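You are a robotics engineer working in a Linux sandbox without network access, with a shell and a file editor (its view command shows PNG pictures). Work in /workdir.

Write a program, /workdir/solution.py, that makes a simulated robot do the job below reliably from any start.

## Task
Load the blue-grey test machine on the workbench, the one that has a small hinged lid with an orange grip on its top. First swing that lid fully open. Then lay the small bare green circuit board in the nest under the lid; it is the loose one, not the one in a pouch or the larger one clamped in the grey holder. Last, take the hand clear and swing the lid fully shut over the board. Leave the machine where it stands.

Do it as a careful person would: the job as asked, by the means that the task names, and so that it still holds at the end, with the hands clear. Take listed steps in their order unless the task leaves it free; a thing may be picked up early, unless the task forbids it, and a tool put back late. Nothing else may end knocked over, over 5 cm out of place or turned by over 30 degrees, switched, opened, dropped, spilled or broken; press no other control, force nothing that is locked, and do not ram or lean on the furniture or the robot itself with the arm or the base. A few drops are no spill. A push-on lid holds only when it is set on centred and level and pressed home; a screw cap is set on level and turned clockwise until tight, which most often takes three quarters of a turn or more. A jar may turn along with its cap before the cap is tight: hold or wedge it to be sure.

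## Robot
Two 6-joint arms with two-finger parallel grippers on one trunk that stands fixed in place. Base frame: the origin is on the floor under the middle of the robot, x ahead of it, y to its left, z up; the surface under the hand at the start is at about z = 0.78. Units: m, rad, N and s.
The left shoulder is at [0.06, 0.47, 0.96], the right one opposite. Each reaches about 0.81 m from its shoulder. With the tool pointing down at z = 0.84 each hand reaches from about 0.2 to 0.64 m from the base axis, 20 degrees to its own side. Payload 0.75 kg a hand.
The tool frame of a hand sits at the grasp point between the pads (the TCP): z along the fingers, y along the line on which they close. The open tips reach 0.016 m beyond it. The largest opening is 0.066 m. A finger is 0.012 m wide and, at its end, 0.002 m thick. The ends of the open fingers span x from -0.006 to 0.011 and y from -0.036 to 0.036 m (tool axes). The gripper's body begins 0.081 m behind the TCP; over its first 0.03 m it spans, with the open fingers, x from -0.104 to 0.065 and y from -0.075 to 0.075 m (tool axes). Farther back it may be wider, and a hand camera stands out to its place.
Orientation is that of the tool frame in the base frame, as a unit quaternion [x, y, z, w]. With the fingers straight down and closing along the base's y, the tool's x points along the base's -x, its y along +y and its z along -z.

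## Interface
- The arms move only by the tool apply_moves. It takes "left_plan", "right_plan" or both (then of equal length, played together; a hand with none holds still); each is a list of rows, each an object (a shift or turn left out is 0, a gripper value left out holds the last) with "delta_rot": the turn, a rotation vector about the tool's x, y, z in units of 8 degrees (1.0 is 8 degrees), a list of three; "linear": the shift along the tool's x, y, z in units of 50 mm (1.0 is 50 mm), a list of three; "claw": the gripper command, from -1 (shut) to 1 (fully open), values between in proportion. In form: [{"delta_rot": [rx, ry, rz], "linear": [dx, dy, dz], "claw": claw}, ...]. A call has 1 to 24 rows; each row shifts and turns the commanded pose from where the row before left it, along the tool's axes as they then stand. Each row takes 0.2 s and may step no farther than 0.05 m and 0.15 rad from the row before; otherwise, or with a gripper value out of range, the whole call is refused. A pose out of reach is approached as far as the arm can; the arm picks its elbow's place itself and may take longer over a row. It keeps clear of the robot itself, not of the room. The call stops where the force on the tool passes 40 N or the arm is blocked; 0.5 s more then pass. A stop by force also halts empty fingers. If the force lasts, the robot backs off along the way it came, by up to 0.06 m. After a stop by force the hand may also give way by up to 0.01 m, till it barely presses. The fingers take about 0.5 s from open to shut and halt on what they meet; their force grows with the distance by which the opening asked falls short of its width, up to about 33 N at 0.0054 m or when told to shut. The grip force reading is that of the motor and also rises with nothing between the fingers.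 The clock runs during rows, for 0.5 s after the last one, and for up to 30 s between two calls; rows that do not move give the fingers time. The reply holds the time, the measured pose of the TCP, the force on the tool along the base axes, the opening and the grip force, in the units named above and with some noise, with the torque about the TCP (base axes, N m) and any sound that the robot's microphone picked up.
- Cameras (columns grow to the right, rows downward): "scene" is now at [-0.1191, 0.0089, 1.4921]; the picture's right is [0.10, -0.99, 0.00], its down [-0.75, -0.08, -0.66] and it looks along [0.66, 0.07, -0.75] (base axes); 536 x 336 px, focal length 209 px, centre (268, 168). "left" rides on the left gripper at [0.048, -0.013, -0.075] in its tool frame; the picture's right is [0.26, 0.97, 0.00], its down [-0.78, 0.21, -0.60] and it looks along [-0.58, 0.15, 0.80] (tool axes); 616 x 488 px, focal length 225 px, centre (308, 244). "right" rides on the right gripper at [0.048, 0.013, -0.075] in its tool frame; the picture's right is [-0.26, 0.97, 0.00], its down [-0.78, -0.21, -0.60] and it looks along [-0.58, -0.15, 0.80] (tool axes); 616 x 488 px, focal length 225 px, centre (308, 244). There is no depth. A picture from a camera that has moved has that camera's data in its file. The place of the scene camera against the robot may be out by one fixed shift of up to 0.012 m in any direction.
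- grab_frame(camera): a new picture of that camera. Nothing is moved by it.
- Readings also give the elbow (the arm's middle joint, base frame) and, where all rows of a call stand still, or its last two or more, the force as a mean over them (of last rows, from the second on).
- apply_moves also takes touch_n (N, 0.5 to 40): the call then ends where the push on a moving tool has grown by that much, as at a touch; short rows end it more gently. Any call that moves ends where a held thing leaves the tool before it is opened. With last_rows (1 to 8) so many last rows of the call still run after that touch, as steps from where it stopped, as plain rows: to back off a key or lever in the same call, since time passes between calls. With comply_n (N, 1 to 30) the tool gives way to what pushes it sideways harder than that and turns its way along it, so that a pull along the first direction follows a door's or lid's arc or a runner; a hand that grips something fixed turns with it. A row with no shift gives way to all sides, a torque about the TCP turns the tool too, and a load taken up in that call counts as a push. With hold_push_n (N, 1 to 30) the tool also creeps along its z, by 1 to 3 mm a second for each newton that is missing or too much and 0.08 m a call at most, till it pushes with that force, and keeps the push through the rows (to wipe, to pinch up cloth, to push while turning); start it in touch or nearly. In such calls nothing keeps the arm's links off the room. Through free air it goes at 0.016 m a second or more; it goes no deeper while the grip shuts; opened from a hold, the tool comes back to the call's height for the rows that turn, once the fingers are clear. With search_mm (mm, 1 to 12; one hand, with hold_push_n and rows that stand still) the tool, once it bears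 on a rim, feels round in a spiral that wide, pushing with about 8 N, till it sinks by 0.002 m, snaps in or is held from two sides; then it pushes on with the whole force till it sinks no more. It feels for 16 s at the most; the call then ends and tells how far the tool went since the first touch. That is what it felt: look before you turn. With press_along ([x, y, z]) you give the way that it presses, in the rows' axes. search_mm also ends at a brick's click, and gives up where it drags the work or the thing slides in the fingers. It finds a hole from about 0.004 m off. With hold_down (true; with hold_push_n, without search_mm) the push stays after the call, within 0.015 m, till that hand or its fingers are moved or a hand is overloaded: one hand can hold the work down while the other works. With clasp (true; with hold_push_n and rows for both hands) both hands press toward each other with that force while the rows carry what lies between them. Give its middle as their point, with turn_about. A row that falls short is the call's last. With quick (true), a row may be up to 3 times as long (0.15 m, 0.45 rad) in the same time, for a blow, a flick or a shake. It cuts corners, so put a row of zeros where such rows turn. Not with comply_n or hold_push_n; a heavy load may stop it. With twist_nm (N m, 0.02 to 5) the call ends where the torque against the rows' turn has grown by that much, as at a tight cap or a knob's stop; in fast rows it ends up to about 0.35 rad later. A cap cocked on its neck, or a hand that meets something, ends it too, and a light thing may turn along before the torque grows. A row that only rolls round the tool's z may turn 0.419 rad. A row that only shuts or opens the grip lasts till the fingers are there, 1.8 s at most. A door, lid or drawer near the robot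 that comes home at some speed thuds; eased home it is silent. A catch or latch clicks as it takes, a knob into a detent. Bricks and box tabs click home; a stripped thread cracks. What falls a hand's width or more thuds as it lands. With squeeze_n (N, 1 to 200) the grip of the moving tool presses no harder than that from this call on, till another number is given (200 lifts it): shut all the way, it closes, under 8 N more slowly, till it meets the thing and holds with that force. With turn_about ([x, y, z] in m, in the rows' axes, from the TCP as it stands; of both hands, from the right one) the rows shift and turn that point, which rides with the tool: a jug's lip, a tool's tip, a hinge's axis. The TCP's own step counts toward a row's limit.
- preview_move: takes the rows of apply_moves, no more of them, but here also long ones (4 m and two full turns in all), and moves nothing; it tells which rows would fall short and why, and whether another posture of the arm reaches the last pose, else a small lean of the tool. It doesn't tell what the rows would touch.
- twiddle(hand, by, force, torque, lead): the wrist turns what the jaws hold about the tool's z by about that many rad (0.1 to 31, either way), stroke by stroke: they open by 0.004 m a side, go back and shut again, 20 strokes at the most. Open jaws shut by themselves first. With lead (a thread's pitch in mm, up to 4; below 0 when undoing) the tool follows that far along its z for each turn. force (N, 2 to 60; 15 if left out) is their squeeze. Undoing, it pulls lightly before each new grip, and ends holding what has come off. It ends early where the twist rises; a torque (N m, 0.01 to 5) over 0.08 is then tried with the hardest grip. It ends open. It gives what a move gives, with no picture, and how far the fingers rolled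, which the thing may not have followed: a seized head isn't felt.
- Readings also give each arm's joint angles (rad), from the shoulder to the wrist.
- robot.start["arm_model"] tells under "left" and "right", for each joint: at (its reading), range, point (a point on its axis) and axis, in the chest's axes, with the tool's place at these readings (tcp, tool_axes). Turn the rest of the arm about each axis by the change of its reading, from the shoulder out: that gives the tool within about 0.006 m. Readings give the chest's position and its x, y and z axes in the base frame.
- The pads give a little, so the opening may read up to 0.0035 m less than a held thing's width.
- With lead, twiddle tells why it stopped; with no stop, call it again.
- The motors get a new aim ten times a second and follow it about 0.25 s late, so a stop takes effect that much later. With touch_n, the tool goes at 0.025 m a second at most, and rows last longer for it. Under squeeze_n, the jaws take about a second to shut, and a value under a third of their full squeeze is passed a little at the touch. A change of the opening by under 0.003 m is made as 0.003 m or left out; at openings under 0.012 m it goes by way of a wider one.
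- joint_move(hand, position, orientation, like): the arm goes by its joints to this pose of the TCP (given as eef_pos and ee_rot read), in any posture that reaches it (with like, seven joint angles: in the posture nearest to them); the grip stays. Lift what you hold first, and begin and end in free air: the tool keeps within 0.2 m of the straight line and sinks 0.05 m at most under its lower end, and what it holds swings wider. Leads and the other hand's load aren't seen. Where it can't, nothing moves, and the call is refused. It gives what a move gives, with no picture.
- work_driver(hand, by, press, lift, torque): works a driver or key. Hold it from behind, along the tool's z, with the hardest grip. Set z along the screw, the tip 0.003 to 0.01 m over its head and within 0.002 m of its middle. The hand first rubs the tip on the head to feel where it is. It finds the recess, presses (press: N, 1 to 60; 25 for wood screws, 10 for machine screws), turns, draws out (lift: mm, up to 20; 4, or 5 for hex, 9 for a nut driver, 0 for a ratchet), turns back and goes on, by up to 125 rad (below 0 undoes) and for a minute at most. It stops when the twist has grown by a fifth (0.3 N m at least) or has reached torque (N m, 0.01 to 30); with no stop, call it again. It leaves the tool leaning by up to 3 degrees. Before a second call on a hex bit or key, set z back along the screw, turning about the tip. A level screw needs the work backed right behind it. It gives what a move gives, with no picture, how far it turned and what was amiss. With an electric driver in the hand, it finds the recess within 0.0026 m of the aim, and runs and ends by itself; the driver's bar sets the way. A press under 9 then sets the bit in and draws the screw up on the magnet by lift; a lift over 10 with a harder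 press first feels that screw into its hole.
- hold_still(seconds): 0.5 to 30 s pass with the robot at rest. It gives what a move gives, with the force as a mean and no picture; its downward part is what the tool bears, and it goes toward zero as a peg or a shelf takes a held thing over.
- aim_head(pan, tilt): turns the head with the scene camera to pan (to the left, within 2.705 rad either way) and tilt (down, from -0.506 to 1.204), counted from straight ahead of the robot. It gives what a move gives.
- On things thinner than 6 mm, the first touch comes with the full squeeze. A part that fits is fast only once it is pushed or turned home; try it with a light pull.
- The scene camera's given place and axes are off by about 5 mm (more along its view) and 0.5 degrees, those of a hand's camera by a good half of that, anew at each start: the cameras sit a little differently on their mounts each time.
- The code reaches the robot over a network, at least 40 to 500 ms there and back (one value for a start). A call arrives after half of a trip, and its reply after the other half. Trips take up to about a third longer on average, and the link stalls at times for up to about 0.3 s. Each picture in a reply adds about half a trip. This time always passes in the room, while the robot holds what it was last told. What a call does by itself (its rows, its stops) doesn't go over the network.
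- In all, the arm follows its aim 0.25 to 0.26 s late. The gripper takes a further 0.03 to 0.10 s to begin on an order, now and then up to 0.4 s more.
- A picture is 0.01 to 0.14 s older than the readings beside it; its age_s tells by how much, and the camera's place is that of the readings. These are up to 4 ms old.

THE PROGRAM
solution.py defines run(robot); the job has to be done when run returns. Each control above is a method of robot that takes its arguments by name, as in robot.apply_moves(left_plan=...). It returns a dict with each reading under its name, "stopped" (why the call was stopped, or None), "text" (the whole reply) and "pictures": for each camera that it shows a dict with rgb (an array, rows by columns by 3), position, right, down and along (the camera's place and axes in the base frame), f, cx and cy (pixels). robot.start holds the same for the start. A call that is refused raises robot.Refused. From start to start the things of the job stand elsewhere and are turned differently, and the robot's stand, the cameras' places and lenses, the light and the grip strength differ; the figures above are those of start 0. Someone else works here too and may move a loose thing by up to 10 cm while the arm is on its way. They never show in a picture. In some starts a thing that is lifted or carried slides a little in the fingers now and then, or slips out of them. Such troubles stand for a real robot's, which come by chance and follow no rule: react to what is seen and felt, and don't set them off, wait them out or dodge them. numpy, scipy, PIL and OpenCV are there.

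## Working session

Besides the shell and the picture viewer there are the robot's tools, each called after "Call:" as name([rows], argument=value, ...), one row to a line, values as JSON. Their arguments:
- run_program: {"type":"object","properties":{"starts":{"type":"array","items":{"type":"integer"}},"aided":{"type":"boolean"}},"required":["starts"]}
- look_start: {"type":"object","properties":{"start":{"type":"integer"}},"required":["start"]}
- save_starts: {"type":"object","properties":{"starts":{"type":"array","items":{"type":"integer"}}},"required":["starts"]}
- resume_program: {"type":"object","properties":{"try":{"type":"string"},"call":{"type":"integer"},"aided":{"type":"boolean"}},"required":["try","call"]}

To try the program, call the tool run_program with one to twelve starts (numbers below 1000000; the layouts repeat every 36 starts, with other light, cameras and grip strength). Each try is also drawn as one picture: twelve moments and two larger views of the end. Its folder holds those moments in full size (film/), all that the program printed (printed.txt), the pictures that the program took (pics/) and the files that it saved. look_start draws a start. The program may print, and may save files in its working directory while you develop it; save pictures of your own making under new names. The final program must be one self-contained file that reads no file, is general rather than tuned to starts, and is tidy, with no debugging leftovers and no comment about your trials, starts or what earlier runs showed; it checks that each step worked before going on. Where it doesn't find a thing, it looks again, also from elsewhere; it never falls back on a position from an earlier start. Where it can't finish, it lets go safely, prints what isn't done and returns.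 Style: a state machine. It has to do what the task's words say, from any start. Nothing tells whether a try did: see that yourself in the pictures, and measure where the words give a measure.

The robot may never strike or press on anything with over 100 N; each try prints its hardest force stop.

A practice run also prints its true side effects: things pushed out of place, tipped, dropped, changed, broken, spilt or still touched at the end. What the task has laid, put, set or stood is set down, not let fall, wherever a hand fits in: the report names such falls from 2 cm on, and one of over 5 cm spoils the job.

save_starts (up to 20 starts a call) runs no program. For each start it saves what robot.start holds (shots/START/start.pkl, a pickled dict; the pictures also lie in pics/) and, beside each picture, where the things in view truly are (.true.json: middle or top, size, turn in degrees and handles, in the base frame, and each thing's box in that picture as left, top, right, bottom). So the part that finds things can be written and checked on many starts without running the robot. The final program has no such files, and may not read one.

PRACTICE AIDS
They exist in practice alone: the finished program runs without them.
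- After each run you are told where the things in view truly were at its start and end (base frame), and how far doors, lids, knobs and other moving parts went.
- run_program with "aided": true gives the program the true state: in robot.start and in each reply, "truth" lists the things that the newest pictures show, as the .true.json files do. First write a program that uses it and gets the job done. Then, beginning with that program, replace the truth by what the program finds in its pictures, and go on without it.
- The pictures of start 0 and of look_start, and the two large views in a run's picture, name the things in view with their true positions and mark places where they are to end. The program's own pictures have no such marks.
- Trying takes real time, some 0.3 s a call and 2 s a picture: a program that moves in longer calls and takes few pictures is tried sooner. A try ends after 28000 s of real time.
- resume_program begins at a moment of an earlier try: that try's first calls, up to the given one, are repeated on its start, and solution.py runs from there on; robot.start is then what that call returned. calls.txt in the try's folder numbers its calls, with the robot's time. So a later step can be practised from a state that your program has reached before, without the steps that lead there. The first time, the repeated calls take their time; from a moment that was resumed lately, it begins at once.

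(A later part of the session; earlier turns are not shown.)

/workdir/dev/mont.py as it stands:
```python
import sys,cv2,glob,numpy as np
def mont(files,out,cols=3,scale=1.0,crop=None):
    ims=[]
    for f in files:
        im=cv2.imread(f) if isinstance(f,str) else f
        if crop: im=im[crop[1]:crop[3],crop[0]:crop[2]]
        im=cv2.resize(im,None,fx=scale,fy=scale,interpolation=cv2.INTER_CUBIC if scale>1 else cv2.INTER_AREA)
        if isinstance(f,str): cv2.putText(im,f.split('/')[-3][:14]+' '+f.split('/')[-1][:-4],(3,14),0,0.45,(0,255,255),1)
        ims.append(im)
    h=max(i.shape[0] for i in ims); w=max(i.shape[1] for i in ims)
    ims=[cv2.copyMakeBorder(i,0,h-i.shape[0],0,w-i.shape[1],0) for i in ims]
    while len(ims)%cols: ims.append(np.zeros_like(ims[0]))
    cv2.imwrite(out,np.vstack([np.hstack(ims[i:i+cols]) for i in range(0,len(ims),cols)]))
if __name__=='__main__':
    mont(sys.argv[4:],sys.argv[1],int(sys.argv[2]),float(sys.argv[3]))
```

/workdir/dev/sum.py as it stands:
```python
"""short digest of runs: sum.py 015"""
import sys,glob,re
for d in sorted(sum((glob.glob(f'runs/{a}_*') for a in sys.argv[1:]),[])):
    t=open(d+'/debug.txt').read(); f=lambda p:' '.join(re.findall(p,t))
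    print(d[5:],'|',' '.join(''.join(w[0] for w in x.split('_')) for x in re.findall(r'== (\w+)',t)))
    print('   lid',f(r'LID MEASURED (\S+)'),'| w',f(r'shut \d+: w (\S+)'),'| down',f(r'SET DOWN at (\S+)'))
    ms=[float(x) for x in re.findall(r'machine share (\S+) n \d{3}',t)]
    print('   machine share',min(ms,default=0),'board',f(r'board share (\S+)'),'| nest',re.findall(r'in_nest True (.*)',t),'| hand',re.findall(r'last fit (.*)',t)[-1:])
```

Call:
run_program(starts=[21,16,1,2,4,14,19,30], aided=true)

```text
start 21: the program ran to its end; ended at 186 s after 110 calls; force stops 0; side effects: none; picture: runs/015_start21/film.png
truly, at the start (base frame, m): tester lid middle [0.399, 0.052, 0.84], turned to -0.0 degrees (shut 0.0, open 95.0); radio module middle [0.409, -0.202, 0.785], turned -20.0 degrees; tester nest top [0.408, 0.052, 0.817], turned -90.0 degrees; flash button middle [0.378, -0.058, 0.816], slid to -0.0 (shut 0.0, open 0.002); test button middle [0.378, -0.018, 0.816], slid to -0.0 (shut 0.0, open 0.002); voltage dial middle [0.43, -0.022, 0.823], turned to 0.0 degrees (shut 0.0, open 270.0); clock module middle [0.38, -0.3, 0.785], turned -70.0 degrees; module tester middle [0.43, 0.0, 0.818], turned -90.0 degrees; tester pressure plate middle [0.408, 0.052, 0.826], slid to -0.0 (shut 0.0, open 0.012); unsealed pouch middle [0.565, -0.18, 0.786], turned -92.0 degrees; unsealed pouch middle [0.565, -0.27, 0.786], turned -87.0 degrees; breadboard middle [0.575, -0.103, 0.784], turned -83.0 degrees; index card middle [0.54, -0.38, 0.78], turned -87.0 degrees; module tester cord middle [0.632, -0.036, 0.809]; relay module middle [0.55, 0.1, 0.789], turned -102.0 degrees; relay module middle [0.56, 0.16, 0.789], turned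 -85.0 degrees
truly, at the end (base frame, m): tester lid middle [0.399, 0.053, 0.84], turned to 0.0 degrees (shut 0.0, open 95.0); tester nest top [0.409, 0.053, 0.817], turned -91.0 degrees; clock module middle [0.38, -0.3, 0.785], turned -70.0 degrees; tester power switch middle [0.427, -0.071, 0.828], turned to -0.0 degrees (shut 0.0, open 50.0); flash button middle [0.377, -0.056, 0.816], slid to -0.0 (shut 0.0, open 0.002); index card middle [0.54, -0.38, 0.78], turned -87.0 degrees; tester pressure plate middle [0.409, 0.053, 0.829], slid to 0.0029 (shut 0.0, open 0.012); unsealed pouch middle [0.565, -0.27, 0.786], turned -87.0 degrees; test button middle [0.377, -0.016, 0.816], slid to -0.0 (shut 0.0, open 0.002); solvent tray middle [0.52, -0.514, 0.79], turned -90.0 degrees; unsealed pouch middle [0.565, -0.18, 0.786], turned -92.0 degrees; motor multipack middle [0.572, 0.444, 0.793], turned -90.0 degrees; voltage dial middle [0.429, -0.021, 0.823], turned to 0.0 degrees (shut 0.0, open 270.0); wifi board multipack middle [0.601, 0.319, 0.791], turned -90.0 degrees; relay module middle [0.56, 0.16, 0.789], turned -85.0 degrees; module tester middle [0.43, 0.001, 0.818], turned -91.0 degrees
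truly, parts that move: tester lid turns from 0 (shut) to 95 (open) degrees: -0 at the start, -0 to 95 on the way, 0 at the end; flash button slides from 0 (shut) to 2 (open) mm: -0 at the start, -0 to -0 on the way, -0 at the end; test button slides from 0 (shut) to 2 (open) mm: -0 at the start, -0 to -0 on the way, -0 at the end; voltage dial turns from 0 (shut) to 270 (open) degrees: 0 at the start, 0 to 0 on the way, 0 at the end; tester pressure plate slides from 0 (shut) to 12 (open) mm: -0 at the start, -0 to 2.9 on the way, 2.9 at the end; tester power switch turns from 0 (shut) to 50 (open) degrees: -0 at the start, -0 to -0 on the way, -0 at the end; small carton flap turns from 0 (shut) to 88 (open) degrees: 0 at the start, 0 to 0 on the way, 0 at the end
OPEN_LID: the lid is not fully open
PICK_BOARD: the board has moved
Done.

start 16: the program ran to its end; ended at 422 s after 188 calls; force stops 0; side effects: none; picture: runs/015_start16/film.png
truly, at the start (base frame, m): tester lid middle [0.399, 0.052, 0.84], turned to -0.0 degrees (shut 0.0, open 95.0); radio module middle [0.342, -0.183, 0.785], turned 179.0 degrees; tester nest top [0.408, 0.052, 0.817], turned -90.0 degrees; tester pressure plate middle [0.408, 0.052, 0.826], slid to -0.0 (shut 0.0, open 0.012); test button middle [0.378, -0.018, 0.816], slid to -0.0 (shut 0.0, open 0.002); module tester middle [0.43, 0.0, 0.818], turned -90.0 degrees; voltage dial middle [0.43, -0.022, 0.823], turned to 0.0 degrees (shut 0.0, open 270.0); relay module middle [0.56, 0.16, 0.789], turned -85.0 degrees; tester power switch middle [0.428, -0.072, 0.828], turned to -0.0 degrees (shut 0.0, open 50.0); flash button middle [0.378, -0.058, 0.816], slid to -0.0 (shut 0.0, open 0.002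); relay module middle [0.55, 0.1, 0.789], turned -102.0 degrees; wifi board multipack middle [0.601, 0.319, 0.791], turned -90.0 degrees; clock module middle [0.38, -0.3, 0.785], turned -70.0 degrees; unsealed pouch middle [0.565, -0.18, 0.786], turned -92.0 degrees; motor multipack middle [0.572, 0.444, 0.793], turned -90.0 degrees; unsealed pouch middle [0.565, -0.27, 0.786], turned -87.0 degrees
truly, at the end (base frame, m): tester lid middle [0.454, 0.052, 0.89], turned to 95.0 degrees (shut 0.0, open 95.0); radio module middle [0.303, 0.055, 0.783], turned -104.0 degrees; tester nest top [0.408, 0.052, 0.817], turned -90.0 degrees; clock module middle [0.38, -0.3, 0.785], turned -70.0 degrees; tester pressure plate middle [0.439, 0.052, 0.882], slid to -0.0 (shut 0.0, open 0.012); flash button middle [0.378, -0.058, 0.816], slid to -0.0 (shut 0.0, open 0.002); index card middle [0.54, -0.38, 0.78], turned -87.0 degrees; unsealed pouch middle [0.565, -0.27, 0.786], turned -87.0 degrees; solvent tray middle [0.52, -0.514, 0.79], turned -90.0 degrees; test button middle [0.378, -0.018, 0.816], slid to -0.0 (shut 0.0, open 0.002); motor multipack middle [0.572, 0.444, 0.793], turned -90.0 degrees; wifi board multipack middle [0.601, 0.319, 0.791], turned -90.0 degrees; unsealed pouch middle [0.565, -0.18, 0.786], turned -92.0 degrees; voltage dial middle [0.43, -0.022, 0.823], turned to 0.0 degrees (shut 0.0, open 270.0); relay module middle [0.56, 0.16, 0.789], turned -85.0 degrees; module tester middle [0.43, 0.0, 0.818], turned -90.0 degrees
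truly, parts that move: tester lid turns from 0 (shut) to 95 (open) degrees: -0 at the start, -0 to 95 on the way, 95 at the end; tester pressure plate slides from 0 (shut) to 12 (open) mm: -0 at the start, -0 to -0 on the way, -0 at the end; test button slides from 0 (shut) to 2 (open) mm: -0 at the start, -0 to -0 on the way, -0 at the end; voltage dial turns from 0 (shut) to 270 (open) degrees: 0 at the start, 0 to 0 on the way, 0 at the end; tester power switch turns from 0 (shut) to 50 (open) degrees: -0 at the start, -0 to -0 on the way, -0 at the end; flash button slides from 0 (shut) to 2 (open) mm: -0 at the start, -0 to -0 on the way, -0 at the end
PASS_BOARD: the right arm was stopped: stopped in row 8 (right hand): the held thing left the tool; the commanded pose is now the measured one
LAY_BOARD: the left arm was stopped: stopped in row 6 (left hand): the held thing left the tool; the commanded pose is now the measured one
PICK_BOARD: the board is not where it was
PICK_BOARD: the board is not where it was
PICK_BOARD: the board is not where it was
PICK_BOARD: the board is not where it was
PICK_BOARD: the left arm was stopped: stopped in row 2 (left hand): the held thing left the tool; the commanded pose is now the measured one
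PICK_BOARD: the board is not where it was
PICK_BOARD: the board is not where it was
PICK_BOARD: the board is not where it was
Not done: lay the board in the nest; shut the lid.

start 1: the program ran to its end; ended at 161 s after 94 calls; force stops 0; side effects: none; picture: runs/015_start1/film.png
truly, at the start (base frame, m): tester lid middle [0.449, 0.052, 0.84], turned to -0.0 degrees (shut 0.0, open 95.0); radio module middle [0.35, -0.201, 0.785], turned -137.0 degrees; flash button middle [0.428, -0.058, 0.816], slid to -0.0 (shut 0.0, open 0.002); tester power switch middle [0.478, -0.072, 0.828], turned to -0.0 degrees (shut 0.0, open 50.0); test button middle [0.428, -0.018, 0.816], slid to -0.0 (shut 0.0, open 0.002); tester pressure plate middle [0.458, 0.052, 0.826], slid to -0.0 (shut 0.0, open 0.012); voltage dial middle [0.48, -0.022, 0.823], turned to 0.0 degrees (shut 0.0, open 270.0); module tester middle [0.48, 0.0, 0.818], turned -90.0 degrees; clock module middle [0.43, -0.3, 0.785], turned -70.0 degrees; relay module middle [0.61, 0.16, 0.789], turned -85.0 degrees; relay module middle [0.6, 0.1, 0.789], turned -102.0 degrees; unsealed pouch middle [0.615, -0.18, 0.786], turned -92.0 degrees; breadboard middle [0.625, -0.103, 0.784], turned -83.0 degrees; wifi board multipack middle [0.651, 0.319, 0.791], turned -90.0 degrees; unsealed pouch middle [0.615, -0.27, 0.786], turned -87.0 degrees; module tester cord middle [0.682, -0.036, 0.809]
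truly, at the end (base frame, m): tester lid middle [0.447, 0.053, 0.84], turned to -0.0 degrees (shut 0.0, open 95.0); tester nest top [0.456, 0.053, 0.817], turned -90.0 degrees; clock module middle [0.43, -0.3, 0.785], turned -70.0 degrees; flash button middle [0.426, -0.057, 0.816], slid to -0.0 (shut 0.0, open 0.002); tester pressure plate middle [0.456, 0.053, 0.829], slid to 0.0029 (shut 0.0, open 0.012); tester power switch middle [0.477, -0.071, 0.828], turned to -0.0 degrees (shut 0.0, open 50.0); index card middle [0.59, -0.38, 0.78], turned -87.0 degrees; test button middle [0.426, -0.017, 0.816], slid to -0.0 (shut 0.0, open 0.002); unsealed pouch middle [0.615, -0.27, 0.786], turned -87.0 degrees; solvent tray middle [0.57, -0.514, 0.79], turned -90.0 degrees; voltage dial middle [0.478, -0.021, 0.823], turned to 0.0 degrees (shut 0.0, open 270.0); unsealed pouch middle [0.615, -0.18, 0.786], turned -92.0 degrees
truly, parts that move: tester lid turns from 0 (shut) to 95 (open) degrees: -0 at the start, -0 to 95 on the way, -0 at the end; flash button slides from 0 (shut) to 2 (open) mm: -0 at the start, -0 to -0 on the way, -0 at the end; tester power switch turns from 0 (shut) to 50 (open) degrees: -0 at the start, -0 to -0 on the way, -0 at the end; test button slides from 0 (shut) to 2 (open) mm: -0 at the start, -0 to -0 on the way, -0 at the end; tester pressure plate slides from 0 (shut) to 12 (open) mm: -0 at the start, -0 to 2.9 on the way, 2.9 at the end; voltage dial turns from 0 (shut) to 270 (open) degrees: 0 at the start, 0 to 0 on the way, 0 at the end; small carton flap turns from 0 (shut) to 88 (open) degrees: 0 at the start, 0 to 0 on the way, 0 at the end
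Done.

start 2: the program ran to its end; ended at 169 s after 98 calls; force stops 0; side effects: none; picture: runs/015_start2/film.png
truly, at the start (base frame, m): tester lid middle [0.399, 0.052, 0.84], turned to -0.0 degrees (shut 0.0, open 95.0); radio module middle [0.266, -0.142, 0.785], turned 110.0 degrees; tester nest top [0.408, 0.052, 0.817], turned -90.0 degrees; tester pressure plate middle [0.408, 0.052, 0.826], slid to -0.0 (shut 0.0, open 0.012); test button middle [0.378, -0.018, 0.816], slid to -0.0 (shut 0.0, open 0.002); voltage dial middle [0.43, -0.022, 0.823], turned to 0.0 degrees (shut 0.0, open 270.0); flash button middle [0.378, -0.058, 0.816], slid to -0.0 (shut 0.0, open 0.002); module tester middle [0.43, 0.0, 0.818], turned -90.0 degrees; tester power switch middle [0.428, -0.072, 0.828], turned to -0.0 degrees (shut 0.0, open 50.0); relay module middle [0.55, 0.1, 0.789], turned -102.0 degrees; relay module middle [0.56, 0.16, 0.789], turned -85.0 degrees; clock module middle [0.38, -0.3, 0.785], turned -70.0 degrees; module tester cord middle [0.632, -0.036, 0.809]; unsealed pouch middle [0.565, -0.18, 0.786], turned -92.0 degrees; wifi board multipack middle [0.601, 0.319, 0.791], turned -90.0 degrees; breadboard middle [0.575, -0.103, 0.784], turned -83.0 degrees
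truly, at the end (base frame, m): tester lid middle [0.398, 0.054, 0.84], turned to 0.0 degrees (shut 0.0, open 95.0); radio module middle [0.41, 0.051, 0.822], turned 89.0 degrees; tester nest top [0.407, 0.054, 0.817], turned -90.0 degrees; clock module middle [0.38, -0.3, 0.785], turned -70.0 degrees; flash button middle [0.376, -0.056, 0.816], slid to -0.0 (shut 0.0, open 0.002); tester power switch middle [0.426, -0.07, 0.828], turned to -0.0 degrees (shut 0.0, open 50.0); tester pressure plate middle [0.407, 0.054, 0.829], slid to 0.0029 (shut 0.0, open 0.012); index card middle [0.54, -0.38, 0.78], turned -87.0 degrees; unsealed pouch middle [0.565, -0.27, 0.786], turned -87.0 degrees; test button middle [0.376, -0.016, 0.816], slid to -0.0 (shut 0.0, open 0.002); solvent tray middle [0.52, -0.514, 0.79], turned -90.0 degrees; motor multipack middle [0.572, 0.444, 0.793], turned -90.0 degrees; voltage dial middle [0.428, -0.02, 0.823], turned to 0.0 degrees (shut 0.0, open 270.0); unsealed pouch middle [0.565, -0.18, 0.786], turned -92.0 degrees; wifi board multipack middle [0.601, 0.319, 0.791], turned -90.0 degrees; relay module middle [0.56, 0.16, 0.789], turned -85.0 degrees
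truly, parts that move: tester lid turns from 0 (shut) to 95 (open) degrees: -0 at the start, -0 to 95 on the way, 0 at the end; tester pressure plate slides from 0 (shut) to 12 (open) mm: -0 at the start, -0 to 2.9 on the way, 2.9 at the end; test button slides from 0 (shut) to 2 (open) mm: -0 at the start, -0 to -0 on the way, -0 at the end; voltage dial turns from 0 (shut) to 270 (open) degrees: 0 at the start, 0 to 0 on the way, 0 at the end; flash button slides from 0 (shut) to 2 (open) mm: -0 at the start, -0 to -0 on the way, -0 at the end; tester power switch turns from 0 (shut) to 50 (open) degrees: -0 at the start, -0 to -0 on the way, -0 at the end
OPEN_LID: the lid is not fully open
Done.

start 4: the program ran to its end; ended at 169 s after 100 calls; force stops 1, the hardest at 40 N; side effects: none; picture: runs/015_start4/film.png
truly, at the start (base frame, m): tester lid middle [0.399, 0.002, 0.84], turned to -0.0 degrees (shut 0.0, open 95.0); radio module middle [0.293, -0.211, 0.785], turned -41.0 degrees; tester nest top [0.408, 0.002, 0.817], turned -90.0 degrees; tester pressure plate middle [0.408, 0.002, 0.826], slid to -0.0 (shut 0.0, open 0.012); test button middle [0.378, -0.068, 0.816], slid to -0.0 (shut 0.0, open 0.002); voltage dial middle [0.43, -0.072, 0.823], turned to 0.0 degrees (shut 0.0, open 270.0); flash button middle [0.378, -0.108, 0.816], slid to -0.0 (shut 0.0, open 0.002); tester power switch middle [0.428, -0.122, 0.828], turned to -0.0 degrees (shut 0.0, open 50.0); module tester middle [0.43, -0.05, 0.818], turned -90.0 degrees; clock module middle [0.38, -0.35, 0.785], turned -70.0 degrees; relay module middle [0.55, 0.05, 0.789], turned -102.0 degrees; relay module middle [0.56, 0.11, 0.789], turned -85.0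 degrees; unsealed pouch middle [0.565, -0.23, 0.786], turned -92.0 degrees; breadboard middle [0.575, -0.153, 0.784], turned -83.0 degrees; unsealed pouch middle [0.565, -0.32, 0.786], turned -87.0 degrees
truly, at the end (base frame, m): tester lid middle [0.4, 0.005, 0.84], turned to 0.0 degrees (shut 0.0, open 95.0); radio module middle [0.41, 0.003, 0.822], turned -91.0 degrees; tester nest top [0.409, 0.004, 0.817], turned -91.0 degrees; clock module middle [0.38, -0.35, 0.785], turned -70.0 degrees; flash button middle [0.377, -0.105, 0.816], slid to -0.0 (shut 0.0, open 0.002); tester power switch middle [0.427, -0.12, 0.828], turned to -0.0 degrees (shut 0.0, open 50.0); test button middle [0.378, -0.065, 0.816], slid to -0.0 (shut 0.0, open 0.002); voltage dial middle [0.43, -0.07, 0.823], turned to 0.0 degrees (shut 0.0, open 270.0); unsealed pouch middle [0.565, -0.32, 0.786], turned -87.0 degrees; index card middle [0.54, -0.43, 0.78], turned -87.0 degrees; unsealed pouch middle [0.565, -0.23, 0.786], turned -92.0 degrees; motor multipack middle [0.572, 0.394, 0.793], turned -90.0 degrees; module tester middle [0.43, -0.048, 0.818], turned -91.0 degrees; tester pressure plate middle [0.409, 0.004, 0.829], slid to 0.0029 (shut 0.0, open 0.012); wifi board multipack middle [0.601, 0.269, 0.791], turned -90.0 degrees; solvent tray middle [0.52, -0.564, 0.79], turned -90.0 degrees
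truly, parts that move: tester lid turns from 0 (shut) to 95 (open) degrees: -0 at the start, -0 to 95 on the way, 0 at the end; tester pressure plate slides from 0 (shut) to 12 (open) mm: -0 at the start, -0 to 2.9 on the way, 2.9 at the end; test button slides from 0 (shut) to 2 (open) mm: -0 at the start, -0 to -0 on the way, -0 at the end; voltage dial turns from 0 (shut) to 270 (open) degrees: 0 at the start, 0 to 0 on the way, 0 at the end; flash button slides from 0 (shut) to 2 (open) mm: -0 at the start, -0 to -0 on the way, -0 at the end; tester power switch turns from 0 (shut) to 50 (open) degrees: -0 at the start, -0 to -0 on the way, -0 at the end
OPEN_LID: the left arm was stopped: stopped in row 19 (left hand): the force on the tool passed its limit at 40 N (the readings are from after the stop); the commanded pose is now the measured one
Done.

start 14: the program ran to its end; ended at 177 s after 97 calls; force stops 1, the hardest at 40 N; side effects: none; picture: runs/015_start14/film.png
truly, at the start (base frame, m): tester lid middle [0.449, 0.052, 0.84], turned to -0.0 degrees (shut 0.0, open 95.0); radio module middle [0.479, -0.161, 0.785], turned -57.0 degrees; tester nest top [0.458, 0.052, 0.817], turned -90.0 degrees; tester pressure plate middle [0.458, 0.052, 0.826], slid to -0.0 (shut 0.0, open 0.012); flash button middle [0.428, -0.058, 0.816], slid to -0.0 (shut 0.0, open 0.002); test button middle [0.428, -0.018, 0.816], slid to -0.0 (shut 0.0, open 0.002); module tester middle [0.48, 0.0, 0.818], turned -90.0 degrees; voltage dial middle [0.48, -0.022, 0.823], turned to 0.0 degrees (shut 0.0, open 270.0); tester power switch middle [0.478, -0.072, 0.828], turned to -0.0 degrees (shut 0.0, open 50.0); relay module middle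 [0.61, 0.16, 0.789], turned -85.0 degrees; relay module middle [0.6, 0.1, 0.789], turned -102.0 degrees; wifi board multipack middle [0.651, 0.319, 0.791], turned -90.0 degrees; clock module middle [0.43, -0.3, 0.785], turned -70.0 degrees; motor multipack middle [0.622, 0.444, 0.793], turned -90.0 degrees; module tester cord middle [0.682, -0.036, 0.809]; rechargeable battery middle [0.76, 0.191, 0.787], turned -90.0 degrees
truly, at the end (base frame, m): tester lid middle [0.451, 0.056, 0.84], turned to 0.0 degrees (shut 0.0, open 95.0); tester nest top [0.46, 0.056, 0.817], turned -92.0 degrees; clock module middle [0.43, -0.3, 0.785], turned -70.0 degrees; flash button middle [0.427, -0.053, 0.816], slid to -0.0 (shut 0.0, open 0.002); tester power switch middle [0.477, -0.069, 0.828], turned to -0.0 degrees (shut 0.0, open 50.0); tester pressure plate middle [0.46, 0.056, 0.829], slid to 0.0029 (shut 0.0, open 0.012); test button middle [0.428, -0.013, 0.816], slid to -0.0 (shut 0.0, open 0.002); index card middle [0.59, -0.38, 0.78], turned -87.0 degrees; unsealed pouch middle [0.615, -0.27, 0.786], turned -87.0 degrees; voltage dial middle [0.48, -0.019, 0.823], turned to 0.0 degrees (shut 0.0, open 270.0); solvent tray middle [0.57, -0.514, 0.79], turned -90.0 degrees; motor multipack middle [0.622, 0.444, 0.793], turned -90.0 degrees; unsealed pouch middle [0.615, -0.18, 0.786], turned -92.0 degrees
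truly, parts that move: tester lid turns from 0 (shut) to 95 (open) degrees: -0 at the start, -0 to 95 on the way, 0 at the end; tester pressure plate slides from 0 (shut) to 12 (open) mm: -0 at the start, -0 to 2.9 on the way, 2.9 at the end; flash button slides from 0 (shut) to 2 (open) mm: -0 at the start, -0 to -0 on the way, -0 at the end; test button slides from 0 (shut) to 2 (open) mm: -0 at the start, -0 to -0 on the way, -0 at the end; voltage dial turns from 0 (shut) to 270 (open) degrees: 0 at the start, 0 to 0 on the way, 0 at the end; tester power switch turns from 0 (shut) to 50 (open) degrees: -0 at the start, -0 to -0 on the way, -0 at the end
OPEN_LID: the left arm was stopped: stopped in row 19 (left hand): the force on the tool passed its limit at 40 N (the readings are from after the stop); the commanded pose is now the measured one
Done.

start 19: the program ran to its end; ended at 177 s after 104 calls; force stops 0; side effects: none; picture: runs/015_start19/film.png
truly, at the start (base frame, m): tester lid middle [0.449, 0.052, 0.84], turned to -0.0 degrees (shut 0.0, open 95.0); radio module middle [0.353, -0.201, 0.785], turned 7.0 degrees; tester nest top [0.458, 0.052, 0.817], turned -90.0 degrees; tester power switch middle [0.478, -0.072, 0.828], turned to -0.0 degrees (shut 0.0, open 50.0); voltage dial middle [0.48, -0.022, 0.823], turned to 0.0 degrees (shut 0.0, open 270.0); tester pressure plate middle [0.458, 0.052, 0.826], slid to -0.0 (shut 0.0, open 0.012); module tester middle [0.48, 0.0, 0.818], turned -90.0 degrees; clock module middle [0.43, -0.3, 0.785], turned -70.0 degrees; unsealed pouch middle [0.615, -0.18, 0.786], turned -92.0 degrees; breadboard middle [0.625, -0.103, 0.784], turned -83.0 degrees; unsealed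 pouch middle [0.615, -0.27, 0.786], turned -87.0 degrees; module tester cord middle [0.682, -0.036, 0.809]; relay module middle [0.6, 0.1, 0.789], turned -102.0 degrees; index card middle [0.59, -0.38, 0.78], turned -87.0 degrees; relay module middle [0.61, 0.16, 0.789], turned -85.0 degrees
truly, at the end (base frame, m): tester lid middle [0.45, 0.053, 0.84], turned to 0.0 degrees (shut 0.0, open 95.0); radio module middle [0.461, 0.053, 0.822], turned -91.0 degrees; tester nest top [0.459, 0.052, 0.817], turned -90.0 degrees; clock module middle [0.43, -0.3, 0.785], turned -70.0 degrees; flash button middle [0.428, -0.057, 0.816], slid to -0.0 (shut 0.0, open 0.002); tester pressure plate middle [0.459, 0.052, 0.829], slid to 0.0029 (shut 0.0, open 0.012); tester power switch middle [0.478, -0.072, 0.828], turned to -0.0 degrees (shut 0.0, open 50.0); index card middle [0.59, -0.38, 0.78], turned -87.0 degrees; test button middle [0.429, -0.017, 0.816], slid to -0.0 (shut 0.0, open 0.002); unsealed pouch middle [0.615, -0.27, 0.786], turned -87.0 degrees; solvent tray middle [0.57, -0.514, 0.79], turned -90.0 degrees; voltage dial middle [0.481, -0.022, 0.823], turned to 0.0 degrees (shut 0.0, open 270.0); motor multipack middle [0.622, 0.444, 0.793], turned -90.0 degrees; unsealed pouch middle [0.615, -0.18, 0.786], turned -92.0 degrees; wifi board multipack middle [0.651, 0.319, 0.791], turned -90.0 degrees; relay module middle [0.61, 0.16, 0.789], turned -85.0 degrees
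truly, parts that move: tester lid turns from 0 (shut) to 95 (open) degrees: -0 at the start, -0 to 95 on the way, 0 at the end; tester power switch turns from 0 (shut) to 50 (open) degrees: -0 at the start, -0 to -0 on the way, -0 at the end; voltage dial turns from 0 (shut) to 270 (open) degrees: 0 at the start, 0 to 0 on the way, 0 at the end; tester pressure plate slides from 0 (shut) to 12 (open) mm: -0 at the start, -0 to 2.9 on the way, 2.9 at the end; test button slides from 0 (shut) to 2 (open) mm: -0 at the start, -0 to -0 on the way, -0 at the end; flash button slides from 0 (shut) to 2 (open) mm: -0 at the start, -0 to -0 on the way, -0 at the end
SHUT_LID: the left arm was stopped: stopped in row 3 (left hand): the held thing left the tool; the commanded pose is now the measured one
Done.

start 30: the program ran to its end; ended at 189 s after 96 calls; force stops 0; side effects: none; picture: runs/015_start30/film.png
truly, at the start (base frame, m): tester lid middle [0.399, 0.052, 0.84], turned to -0.0 degrees (shut 0.0, open 95.0); radio module middle [0.46, -0.166, 0.785], turned 71.0 degrees; tester nest top [0.408, 0.052, 0.817], turned -90.0 degrees; flash button middle [0.378, -0.058, 0.816], slid to -0.0 (shut 0.0, open 0.002); test button middle [0.378, -0.018, 0.816], slid to -0.0 (shut 0.0, open 0.002); tester power switch middle [0.428, -0.072, 0.828], turned to -0.0 degrees (shut 0.0, open 50.0); tester pressure plate middle [0.408, 0.052, 0.826], slid to -0.0 (shut 0.0, open 0.012); voltage dial middle [0.43, -0.022, 0.823], turned to 0.0 degrees (shut 0.0, open 270.0); module tester middle [0.43, 0.0, 0.818], turned -90.0 degrees; clock module middle [0.38, -0.3, 0.785], turned -70.0 degrees; relay module middle [0.55, 0.1, 0.789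], turned -102.0 degrees; relay module middle [0.56, 0.16, 0.789], turned -85.0 degrees; unsealed pouch middle [0.565, -0.18, 0.786], turned -92.0 degrees; breadboard middle [0.575, -0.103, 0.784], turned -83.0 degrees; wifi board multipack middle [0.601, 0.319, 0.791], turned -90.0 degrees; unsealed pouch middle [0.565, -0.27, 0.786], turned -87.0 degrees
truly, at the end (base frame, m): tester lid middle [0.402, 0.055, 0.84], turned to 0.0 degrees (shut 0.0, open 95.0); radio module middle [0.414, 0.052, 0.822], turned 88.0 degrees; tester nest top [0.412, 0.055, 0.817], turned -92.0 degrees; clock module middle [0.38, -0.3, 0.785], turned -70.0 degrees; tester pressure plate middle [0.412, 0.055, 0.829], slid to 0.0029 (shut 0.0, open 0.012); flash button middle [0.378, -0.054, 0.816], slid to -0.0 (shut 0.0, open 0.002); tester power switch middle [0.428, -0.069, 0.828], turned to -0.0 degrees (shut 0.0, open 50.0); index card middle [0.54, -0.38, 0.78], turned -87.0 degrees; unsealed pouch middle [0.565, -0.27, 0.786], turned -87.0 degrees; test button middle [0.379, -0.014, 0.816], slid to -0.0 (shut 0.0, open 0.002); solvent tray middle [0.52, -0.514, 0.79], turned -90.0 degrees; motor multipack middle [0.572, 0.444, 0.793], turned -90.0 degrees; wifi board multipack middle [0.601, 0.319, 0.791], turned -90.0 degrees; voltage dial middle [0.431, -0.02, 0.823], turned to 0.0 degrees (shut 0.0, open 270.0); unsealed pouch middle [0.565, -0.18, 0.786], turned -92.0 degrees; relay module middle [0.56, 0.16, 0.789], turned -85.0 degrees
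truly, parts that move: tester lid turns from 0 (shut) to 95 (open) degrees: -0 at the start, -0 to 95 on the way, 0 at the end; flash button slides from 0 (shut) to 2 (open) mm: -0 at the start, -0 to -0 on the way, -0 at the end; test button slides from 0 (shut) to 2 (open) mm: -0 at the start, -0 to -0 on the way, -0 at the end; tester power switch turns from 0 (shut) to 50 (open) degrees: -0 at the start, -0 to -0 on the way, -0 at the end; tester pressure plate slides from 0 (shut) to 12 (open) mm: -0 at the start, -0 to 2.9 on the way, 2.9 at the end; voltage dial turns from 0 (shut) to 270 (open) degrees: 0 at the start, 0 to 0 on the way, 0 at the end; small carton flap turns from 0 (shut) to 88 (open) degrees: 0 at the start, 0 to 0 on the way, 0 at the end
PICK_BOARD: the board has moved
Done.
```

```bash
cd /workdir; python3 dev/sum.py 015
```

```text
015_start1 | FM OL FB PB PB PB LB CN SL
   lid 0.5 0.7 96.0 96.0 95.9 96.0 0.7 | w 29.5 29.7 21.3 21.1 29.7 | down -0.7 -0.4 -0.1 1.0
   machine share 0.72 board 0.98 0.95 0.93 1.00 0.93 0.98 | nest ['[ 3.5 -0.9  0.   0.   0.   0.4]'] | hand ['[-0.2 -0.4  1.3  0.4 -0.4 -0.4] 0.86']
015_start14 | FM OL OL FB PB PB PB LB CN SL
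   lid 0.0 0.6 94.7 94.7 94.6 94.6 0.3 | w 29.5 29.9 21.2 21.2 29.9 | down 0.0 0.9 0.1 -0.2
   machine share 0.7 board 1.00 0.99 0.97 0.95 0.90 0.98 | nest ['[1.7 1.  0.  0.  0.  0.1]'] | hand ['[ 0.4 -0.2  0.9  0.9 -0.5 -0.9] 0.97']
015_start16 | FM OL FB PB PB FB PB PB PB LB FB PB FB PB FB PB FB PB FB PB PB PB FB PB FB PB FB PB FB
   lid -0.0 -0.1 94.7 94.7 | w 29.2 29.6 21.2 21.2 21.2 20.0 19.6 | down -0.1 -0.3 -0.7 -0.5 -0.8 -0.9 -1.4
   machine share 0.51 board 0.92 0.98 0.99 0.90 0.96 0.99 0.92 0.94 0.51 0.37 0.49 0.50 0.95 0.29 0.99 0.30 0.96 0.55 0.95 0.55 0.95 0.65 0.71 0.71 0.66 0.88 0.15 0.29 0.24 0.90 0.16 0.33 0.24 0.89 0.17 0.33 0.18 0.88 | nest [] | hand ['[-1.1 -0.9 -0.5  0.  -0.1 -1.6] 0.71']
015_start19 | FM OL FB PB PB PB LB CN SL SL
   lid 0.1 0.4 95.2 95.2 95.1 95.1 93.4 0.6 | w 29.4 29.7 21.3 21.3 29.7 | down -2.0 -2.1 -1.3 -0.8
   machine share 0.45 board 0.99 0.99 0.99 0.95 0.96 1.00 | nest ['[1.3 1.2 0.  0.  0.  0.2]'] | hand ['[ 0.1 -0.5  1.5  0.6 -1.  -0.7] 0.91']
015_start2 | FM OL OL FB PB PB PB LB CN SL
   lid 0.2 0.3 92.3 92.4 95.9 95.9 95.7 95.9 0.2 | w 29.4 29.8 29.9 21.3 21.3 29.8 | down -0.5 0.3 -0.2 0.7
   machine share 0.7 board 1.00 0.97 0.97 0.97 0.93 1.00 | nest ['[ 0.7 -2.5  0.   0.   0.   0.1]'] | hand ['[-1.6 -0.4  1.3  1.  -0.6 -0.3] 0.96']
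015_start21 | FM OL OL FB PB FB PB PB PB LB CN SL
   lid 0.7 0.7 90.4 90.6 95.5 95.5 95.3 95.2 0.4 | w 29.5 29.8 29.8 21.4 21.1 29.5 | down -0.4 -0.3 -0.2 -1.2
   machine share 0.43 board 0.98 0.99 0.94 1.00 0.99 0.98 0.95 0.94 0.95 | nest ['[ 2.3 -1.   0.   0.   0.   1.1]'] | hand ['[-2.4 -0.4  1.3  0.5 -0.7  0.2] 0.98']
015_start30 | FM OL FB PB FB PB PB PB LB CN SL
   lid 0.5 0.5 95.0 95.0 95.2 95.1 0.4 | w 29.4 29.8 21.4 21.2 29.8 | down -0.3 0.1 -1.4 -0.4
   machine share 0.75 board 0.97 0.94 0.95 0.98 0.91 0.97 0.98 0.90 0.97 | nest ['[ 1.8 -2.9  0.   0.   0.  -0.2]'] | hand ['[-0.9 -0.4  1.3  1.3 -0.4 -1. ] 0.91']
015_start4 | FM OL OL FB PB PB PB LB CN SL
   lid 0.1 0.3 93.9 93.9 94.3 94.4 0.4 | w 29.4 29.7 21.5 21.1 40.6 29.7 | down -0.6 -1.4 0.0 -0.4
   machine share 0.79 board 1.00 0.99 0.97 0.97 0.90 0.99 | nest ['[ 0.8 -0.5  0.   0.   0.   0.3]'] | hand ['[-1.8 -0.3  0.3 -0.   5.1 -0.3] 0.9']
```

```bash
cd /workdir; sed -n '/== PICK_BOARD/,$p' runs/015_start16/debug.txt | grep -v "sight .* machine" | head -90 | cut -c1-150; python3 dev/show.py 015_start16 $(grep -o "^ *\[[0-9]*\] sight left board" runs/015_start16/debug.txt | grep -o "[0-9]*" | uniq | sed -n '2,7p')
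```

```text
== PICK_BOARD call 26 t 59.5
   [27 t68.7] right -> [ 340.9 -179.6  860. ] miss [ 0.4  0.5  1.4  0.2 -0.4  0.3] w 66.0 F [2.6, 2.7, 6.4]
      TRUE board [0.342, -0.183, 0.785] yaw 269.0 tilt 0 lid 95.0
   mount right 3 [-0.4 -0.3 -3.8  0.1  0.   0.2] first [-0.2 -0.4 -3.8  0.  -0.   0.3]
   [28] sight right board share 0.98 n 110 lid 0.0 innov [-1.4 -0.3 -0.6  0.1  0.1 -1.7] dhand [ 0.1 -0.   0.6 -0.1  0.1  0. ] err [ 2.3 -2.   1.4 -2.
   [30 t73.3] right -> [ 341.6 -181.8  798. ] miss [-1.2  1.   0.9  0.  -0.1  0. ] w 38.0 F [1.5, 3.5, 6.0]
      TRUE board [0.342, -0.183, 0.785] yaw 269.0 tilt 0 lid 95.0
   [31] sight right board share 0.99 n 110 lid 0.0 innov [-1.6 -0.7  0.4  0.   0.1 -2. ] dhand [-0.  -0.2 -0.4 -0.1 -0.   0. ] err [ 1.8 -1.7  1.  -2.
   [32 t76.0] right -> [ 341.9 -182.5  792. ] miss [ 0.3  0.5  0.1  0.2 -0.  -0.2] w 38.0 F [3.1, 3.2, 5.4]
   [33 t77.4] right -> [ 341.9 -182.5  778.5] miss [-0.1  0.6  1.4 -0.1 -0.1  0. ] w 37.6 F [6.7, 3.5, 15.1]
   [34 t78.5] right -> [ 341.9 -182.5  775.5] miss [ 0.4  0.6  4.4  0.  -0.2  0. ] w 38.4 F [4.9, 4.2, 20.7]
   SET DOWN at -0.1
   [35] right shut 14: w 21.2 force 12.4
   [36 t85.2] right -> [ 341.9 -182.5  802. ] miss [-1.2 -1.6 -2.6 -0.   0.2 -0.2] w 22.0 F [-2.1, -1.6, -10.3]
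== PASS_BOARD call 36 t 85.2
      text: ['stopped in row 8 (right hand): the held thing left the tool; the commanded pose is now the measured one']
PASS_BOARD: the right arm was stopped: stopped in row 8 (right hand): the held thing left the tool; the commanded pose is now the measured one
   [39 t90.9] right -> [ 306.3 -115.8  839.4] miss [ 0.9  0.3 -0.2 -0.1 -0.3  0.1] w 30.0 F [-0.9, -1.9, -9.5]
== FIND_BOARD call 39 t 90.9
   [40 t93.6] right -> [ 306. -116.  950.] miss [-1.  -1.7  0.5  0.2  0.   0.1] w 30.0 F [-0.8, -0.1, -9.1]
      TRUE board [0.306, -0.14, 0.785] yaw 249.0 tilt 0 lid 95.0
   mount right 4 [-0.3 -0.5 -3.7  0.   0.   0.2] first [-0.2 -0.4 -3.8  0.  -0.   0.3]
   [42] sight right board share 0.90 n 110 lid 0.0 innov [ 3.4  0.7  0.2 -0.   0.1  2.1] dhand [ 0.  -0.2 -0.2  0.1 -0.   0. ] err [ 5.  -3.2  1.2 -2.
   in_nest False [-102.8 -192.2  -37.     0.     0.    68.7]
== PICK_BOARD call 42 t 95.0
   [43 t103.4] right -> [ 305.6 -136.3  860. ] miss [ 0.2 -0.5  0.8  0.3 -0.3 -0.3] w 66.0 F [0.9, 3.0, 6.7]
      TRUE board [0.306, -0.14, 0.785] yaw 249.0 tilt 0 lid 95.0
   [44] sight right board share 0.96 n 110 lid 0.0 innov [-0.7 -0.4 -0.1 -0.  -0.   2. ] dhand [-0.   0.   0.1 -0.   0.  -0. ] err [ 3.4 -1.1  1.2 -2.
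   [46 t108.9] right -> [ 305.2 -137.6  798. ] miss [ 0.2 -0.9  0.4  0.1 -0.  -0.1] w 38.0 F [1.1, 4.5, 5.8]
      TRUE board [0.306, -0.14, 0.785] yaw 249.0 tilt 0 lid 95.0
   [47] sight right board share 0.99 n 110 lid 0.0 innov [ 0.1 -0.5 -0.6 -0.  -0.1  2.1] dhand [-0.2 -0.1  0.5 -0.1  0.1 -0. ] err [ 2.  -0.4  1.2 -2.
   [48 t112.0] right -> [ 305.  -138.3  792. ] miss [-0.1  0.1 -0.6 -0.2  0.1 -0. ] w 38.0 F [1.7, 4.3, 6.4]
   [49 t113.5] right -> [ 305.  -138.3  778.5] miss [ 0.2  1.   1.3 -0.1  0.2  0. ] w 38.0 F [0.9, 1.6, 11.0]
   [50 t114.8] right -> [ 305.  -138.3  775.5] miss [ 0.6  1.   4.2 -0.1  0.1  0. ] w 38.4 F [2.4, 5.2, 20.1]
   SET DOWN at -0.3
   [51] right shut 14: w 21.2 force 12.4
   [52 t120.1] right -> [ 305.  -138.3  802. ] miss [-1.3 -0.4 -1.5  0.1 -0.1  0. ] w 21.2 F [-2.5, -1.3, -10.7]
== PASS_BOARD call 52 t 120.1
   [53 t123.6] right -> [307.1  33.9 800.5] miss [ 1.8 -1.9 -1.1 -0.3 -0.1  0.5] w 21.2 F [-11.6, -24.8, 1.5]
   [54 t124.7] right -> [307.1  33.9 802. ] miss [ 0.   1.7  2.7 -0.1 -0.2 -0.5] w 21.2 F [3.2, 6.5, -3.9]
   [55 t125.8] right -> [307.1  33.9 802. ] miss [-0.  -0.3 -3.2 -0.   0.1  0.1] w 21.2 F [12.7, 25.7, -4.1]
   put held [   0.    0.    0.   -0. -180.    0.] last fit [ 0.1 -0.5 -0.6 -0.  -0.1  2.1] 0.99
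   [56 t126.8] right -> [307.1  33.9 792. ] miss [-0.8 -3.6 -5.  -1.   0.1  0. ] w 21.2 F [-6.7, -14.1, 3.0]
   [57 t127.9] right -> [307.1  33.9 792. ] miss [ 1.9  2.8  0.6  0.2 -0.4  0.1] w 21.2 F [-2.1, -6.0, -4.4]
   [58 t128.9] right -> [307.1  33.9 792. ] miss [ 1.9  2.4 -0.9  0.4 -0.   0.1] w 21.2 F [13.0, 28.4, -5.5]
   [59 t130.4] right -> [307.1  33.9 778.5] miss [ 1.7  0.6  0.8  0.1 -0.  -0.3] w 21.2 F [3.1, 3.7, 8.6]
   [60 t131.5] right -> [307.1  33.9 775.5] miss [ 1.9  0.8  3.8  0.2 -0.1 -0.3] w 21.2 F [9.6, 17.1, 13.0]
   SET DOWN at -0.7
   [62 t134.6] right -> [308.7  36.6 814.5] miss [-1.  -1.3 -1.2 -0.2  0.1  0.1] w 32.4 F [-0.9, -3.1, -9.2]
== PICK_BOARD call 62 t 134.6
   [63 t138.7] right -> [ 269.9 -329.1 1000. ] miss [-3.6  0.   4.5  1.2 -0.7 -0.4] w 32.4 F [12.3, 8.6, 2.7]
   [65 t143.6] left -> [277.1  34.2 856.1] miss [ 2.3 -0.   0.5 -0.  -0.1  0.5] w 65.6 F [1.0, -3.1, 5.7]
      TRUE board [0.307, 0.032, 0.785] yaw 179.0 tilt 0 lid 95.0
   [66] sight left board share 0.92 n 110 lid 0.0 innov [-3.1 -0.2 -0.   0.   0.  -7.1] dhand [ 0.  0.  0. -0. -0. -0.] err [-3.5  0.6 -0.3 -0.2  0.2 
   [68 t148.8] left -> [299.8  36.  798.6] miss [ 1.6  0.9 -0.6 -0.2  0.1  0.3] w 37.6 F [0.2, -5.0, 5.9]
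      TRUE board [0.307, 0.032, 0.785] yaw 179.0 tilt 0 lid 95.0
   [69] sight left board share 0.94 n 110 lid 0.0 innov [ 0.2 -0.9 -0.7  0.  -0.2  5. ] dhand [-0.1 -0.1  0.6 -0.   0.2  0. ] err [-2.2  0.6  0.3 -0.2
   [70 t152.0] left -> [303.   36.  793.1] miss [ 2.4 -1.4  0.3 -0.2 -0.1 -0.2] w 37.6 F [-5.7, 15.8, 3.3]
   [71 t153.1] left -> [303.   36.  793.1] miss [ 1.2  2.5 -1.4  0.7  0.1  0.3] w 37.6 F [5.8, -12.2, -3.7]
   [72 t154.2] left -> [303.   36.  793.1] miss [-0.5  2.6 -2.5  0.5 -0.   0.3] w 37.6 F [5.1, -11.0, -2.4]
   [73 t155.5] left -> [307.5  35.9 780.4] miss [ 1.6 -1.2  0.9 -0.3  0.1  0.4] w 37.6 F [-6.3, 15.4, 5.5]
   [74 t156.5] left -> [307.5  35.9 777.4] miss [ 2.  -2.5  4.  -0.5 -0.1  0. ] w 38.0 F [2.7, -8.1, 10.5]
   SET DOWN at -0.5
   [75] left shut 14: w 21.2 force 12.0
   [76 t161.0] left -> [307.5  35.9 803.9] miss [-1.3  0.5 -4.9  0.7 -0.  -0.5] w 21.2 F [-1.0, 3.1, -9.5]
   [77 t162.1] left -> [307.5  35.9 803.9] miss [-0.4  1.6 -3.7  0.5 -0.   0.3] w 21.2 F [7.8, -17.8, -6.1]
   [78 t163.1] left -> [307.5  35.9 803.9] miss [ 0.7  1.6 -2.1  0.2 -0.   0.4] w 21.2 F [5.3, -16.2, -5.7]
== LAY_BOARD call 78 t 163.1
   [79 t164.4] left -> [307.3  55.9 801.8] miss [ 0.3 -1.7  1.4 -0.2  0.1 -0.1] w 21.2 F [6.0, -17.7, -5.8]
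   [80 t165.7] left -> [307.3  55.9 840.9] miss [ 2.3  0.6  0.5 -0.1 -0.   0.2] w 21.2 F [-0.5, 3.7, -9.8]
      text: ['stopped in row 6 (left hand): the held thing left the tool; the commanded pose is now the measured one']
LAY_BOARD: the left arm was stopped: stopped in row 6 (left hand): the held thing left the tool; the commanded pose is now the measured one
   [83 t171.1] left -> [380.3  53.8 878.2] miss [-1.8 -2.8  4.1 -0.5  0.  -0.3] w 30.0 F [-0.7, 2.2, -8.5]
== FIND_BOARD call 83 t 171.1
   [84 t172.8] left -> [394.9  53.7 950. ] miss [-2.3 -2.8  4.6 -0.4 -0.3 -0.4] w 30.0 F [-18.8, 22.7, -7.7]
      TRUE board [0.316, 0.029, 0.783] yaw -43.0 tilt 150 lid 95.0
   [86] sight left board share 0.51 n 90 lid 0.0 innov [-0.9  0.3  0.1 -0.   0.   5.6] dhand [0. 0. 0. 0. 0. 0.] err [ 1.1 -0.1  2.6 -0.9  0.3 -1.8]  
   [86] sight left board share 0.37 n 110 lid 0.0 innov [  1.7  -0.4   0.   -0.   -0.  -13. ] dhand [0. 0. 0. 0. 0. 0.] err [ 1.1 -0.1  2.6 -0.9  0.3 
   [86] sight left board share 0.49 n 81 lid 0.0 innov [ 3.1 -2.6 -0.1 -0.  -0.   1.6] dhand [0. 0. 0. 0. 0. 0.] err [ 1.1 -0.1  2.6 -0.9  0.3 -1.8]  
   [86] sight left board share 0.50 n 32 lid 0.0 innov [-1.8  1.7 -0.   0.   0.  -3.3] dhand [0. 0. 0. 0. 0. 0.] err [ 1.1 -0.1  2.6 -0.9  0.3 -1.8]  
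   [87 t183.5] left -> [ 269.9  328.9 1000. ] miss [-1.6 -0.6  5.1 -1.2 -0.9 -0.2] w 66.0 F [10.4, -8.3, 2.7]
      TRUE board [0.316, 0.029, 0.783] yaw -43.0 tilt 150 lid 95.0
   [89 t189.3] left -> [318.  34. 950.] miss [-1.   1.   0.   0.2 -0.2 -0.2] w 66.0 F [-12.5, 21.9, -6.3]
      TRUE board [0.316, 0.029, 0.783] yaw -43.0 tilt 150 lid 95.0
   [90] sight left board share 0.95 n 110 lid 0.0 innov [-0.5 -1.9 -0.2 -0.  -0.1 -1.8] dhand [ 0.1 -0.1  0.2  0.   0.   0. ] err [-0.6  0.2  2.3 -1. 
   in_nest False [-93.3 -24.1 -37.    0.    0.  -43.2]
== PICK_BOARD call 90 t 189.3
   [91 t195.1] left -> [304.7  43.3 859.3] miss [ 0.6 -0.3  0.7 -0.4 -0.2  0.4] w 66.0 F [10.7, -18.1, -2.7]
      TRUE board [0.316, 0.029, 0.783] yaw -43.0 tilt 150 lid 95.0
   [92] sight left board share 0.29 n 110 lid 0.0 innov [ 1.5 -0.7  0.  -0.  -0.   2.7] dhand [0. 0. 0. 0. 0. 0.] err [-1.2  2.3  1.1 -1.5 -0.2 -1.8] 
```

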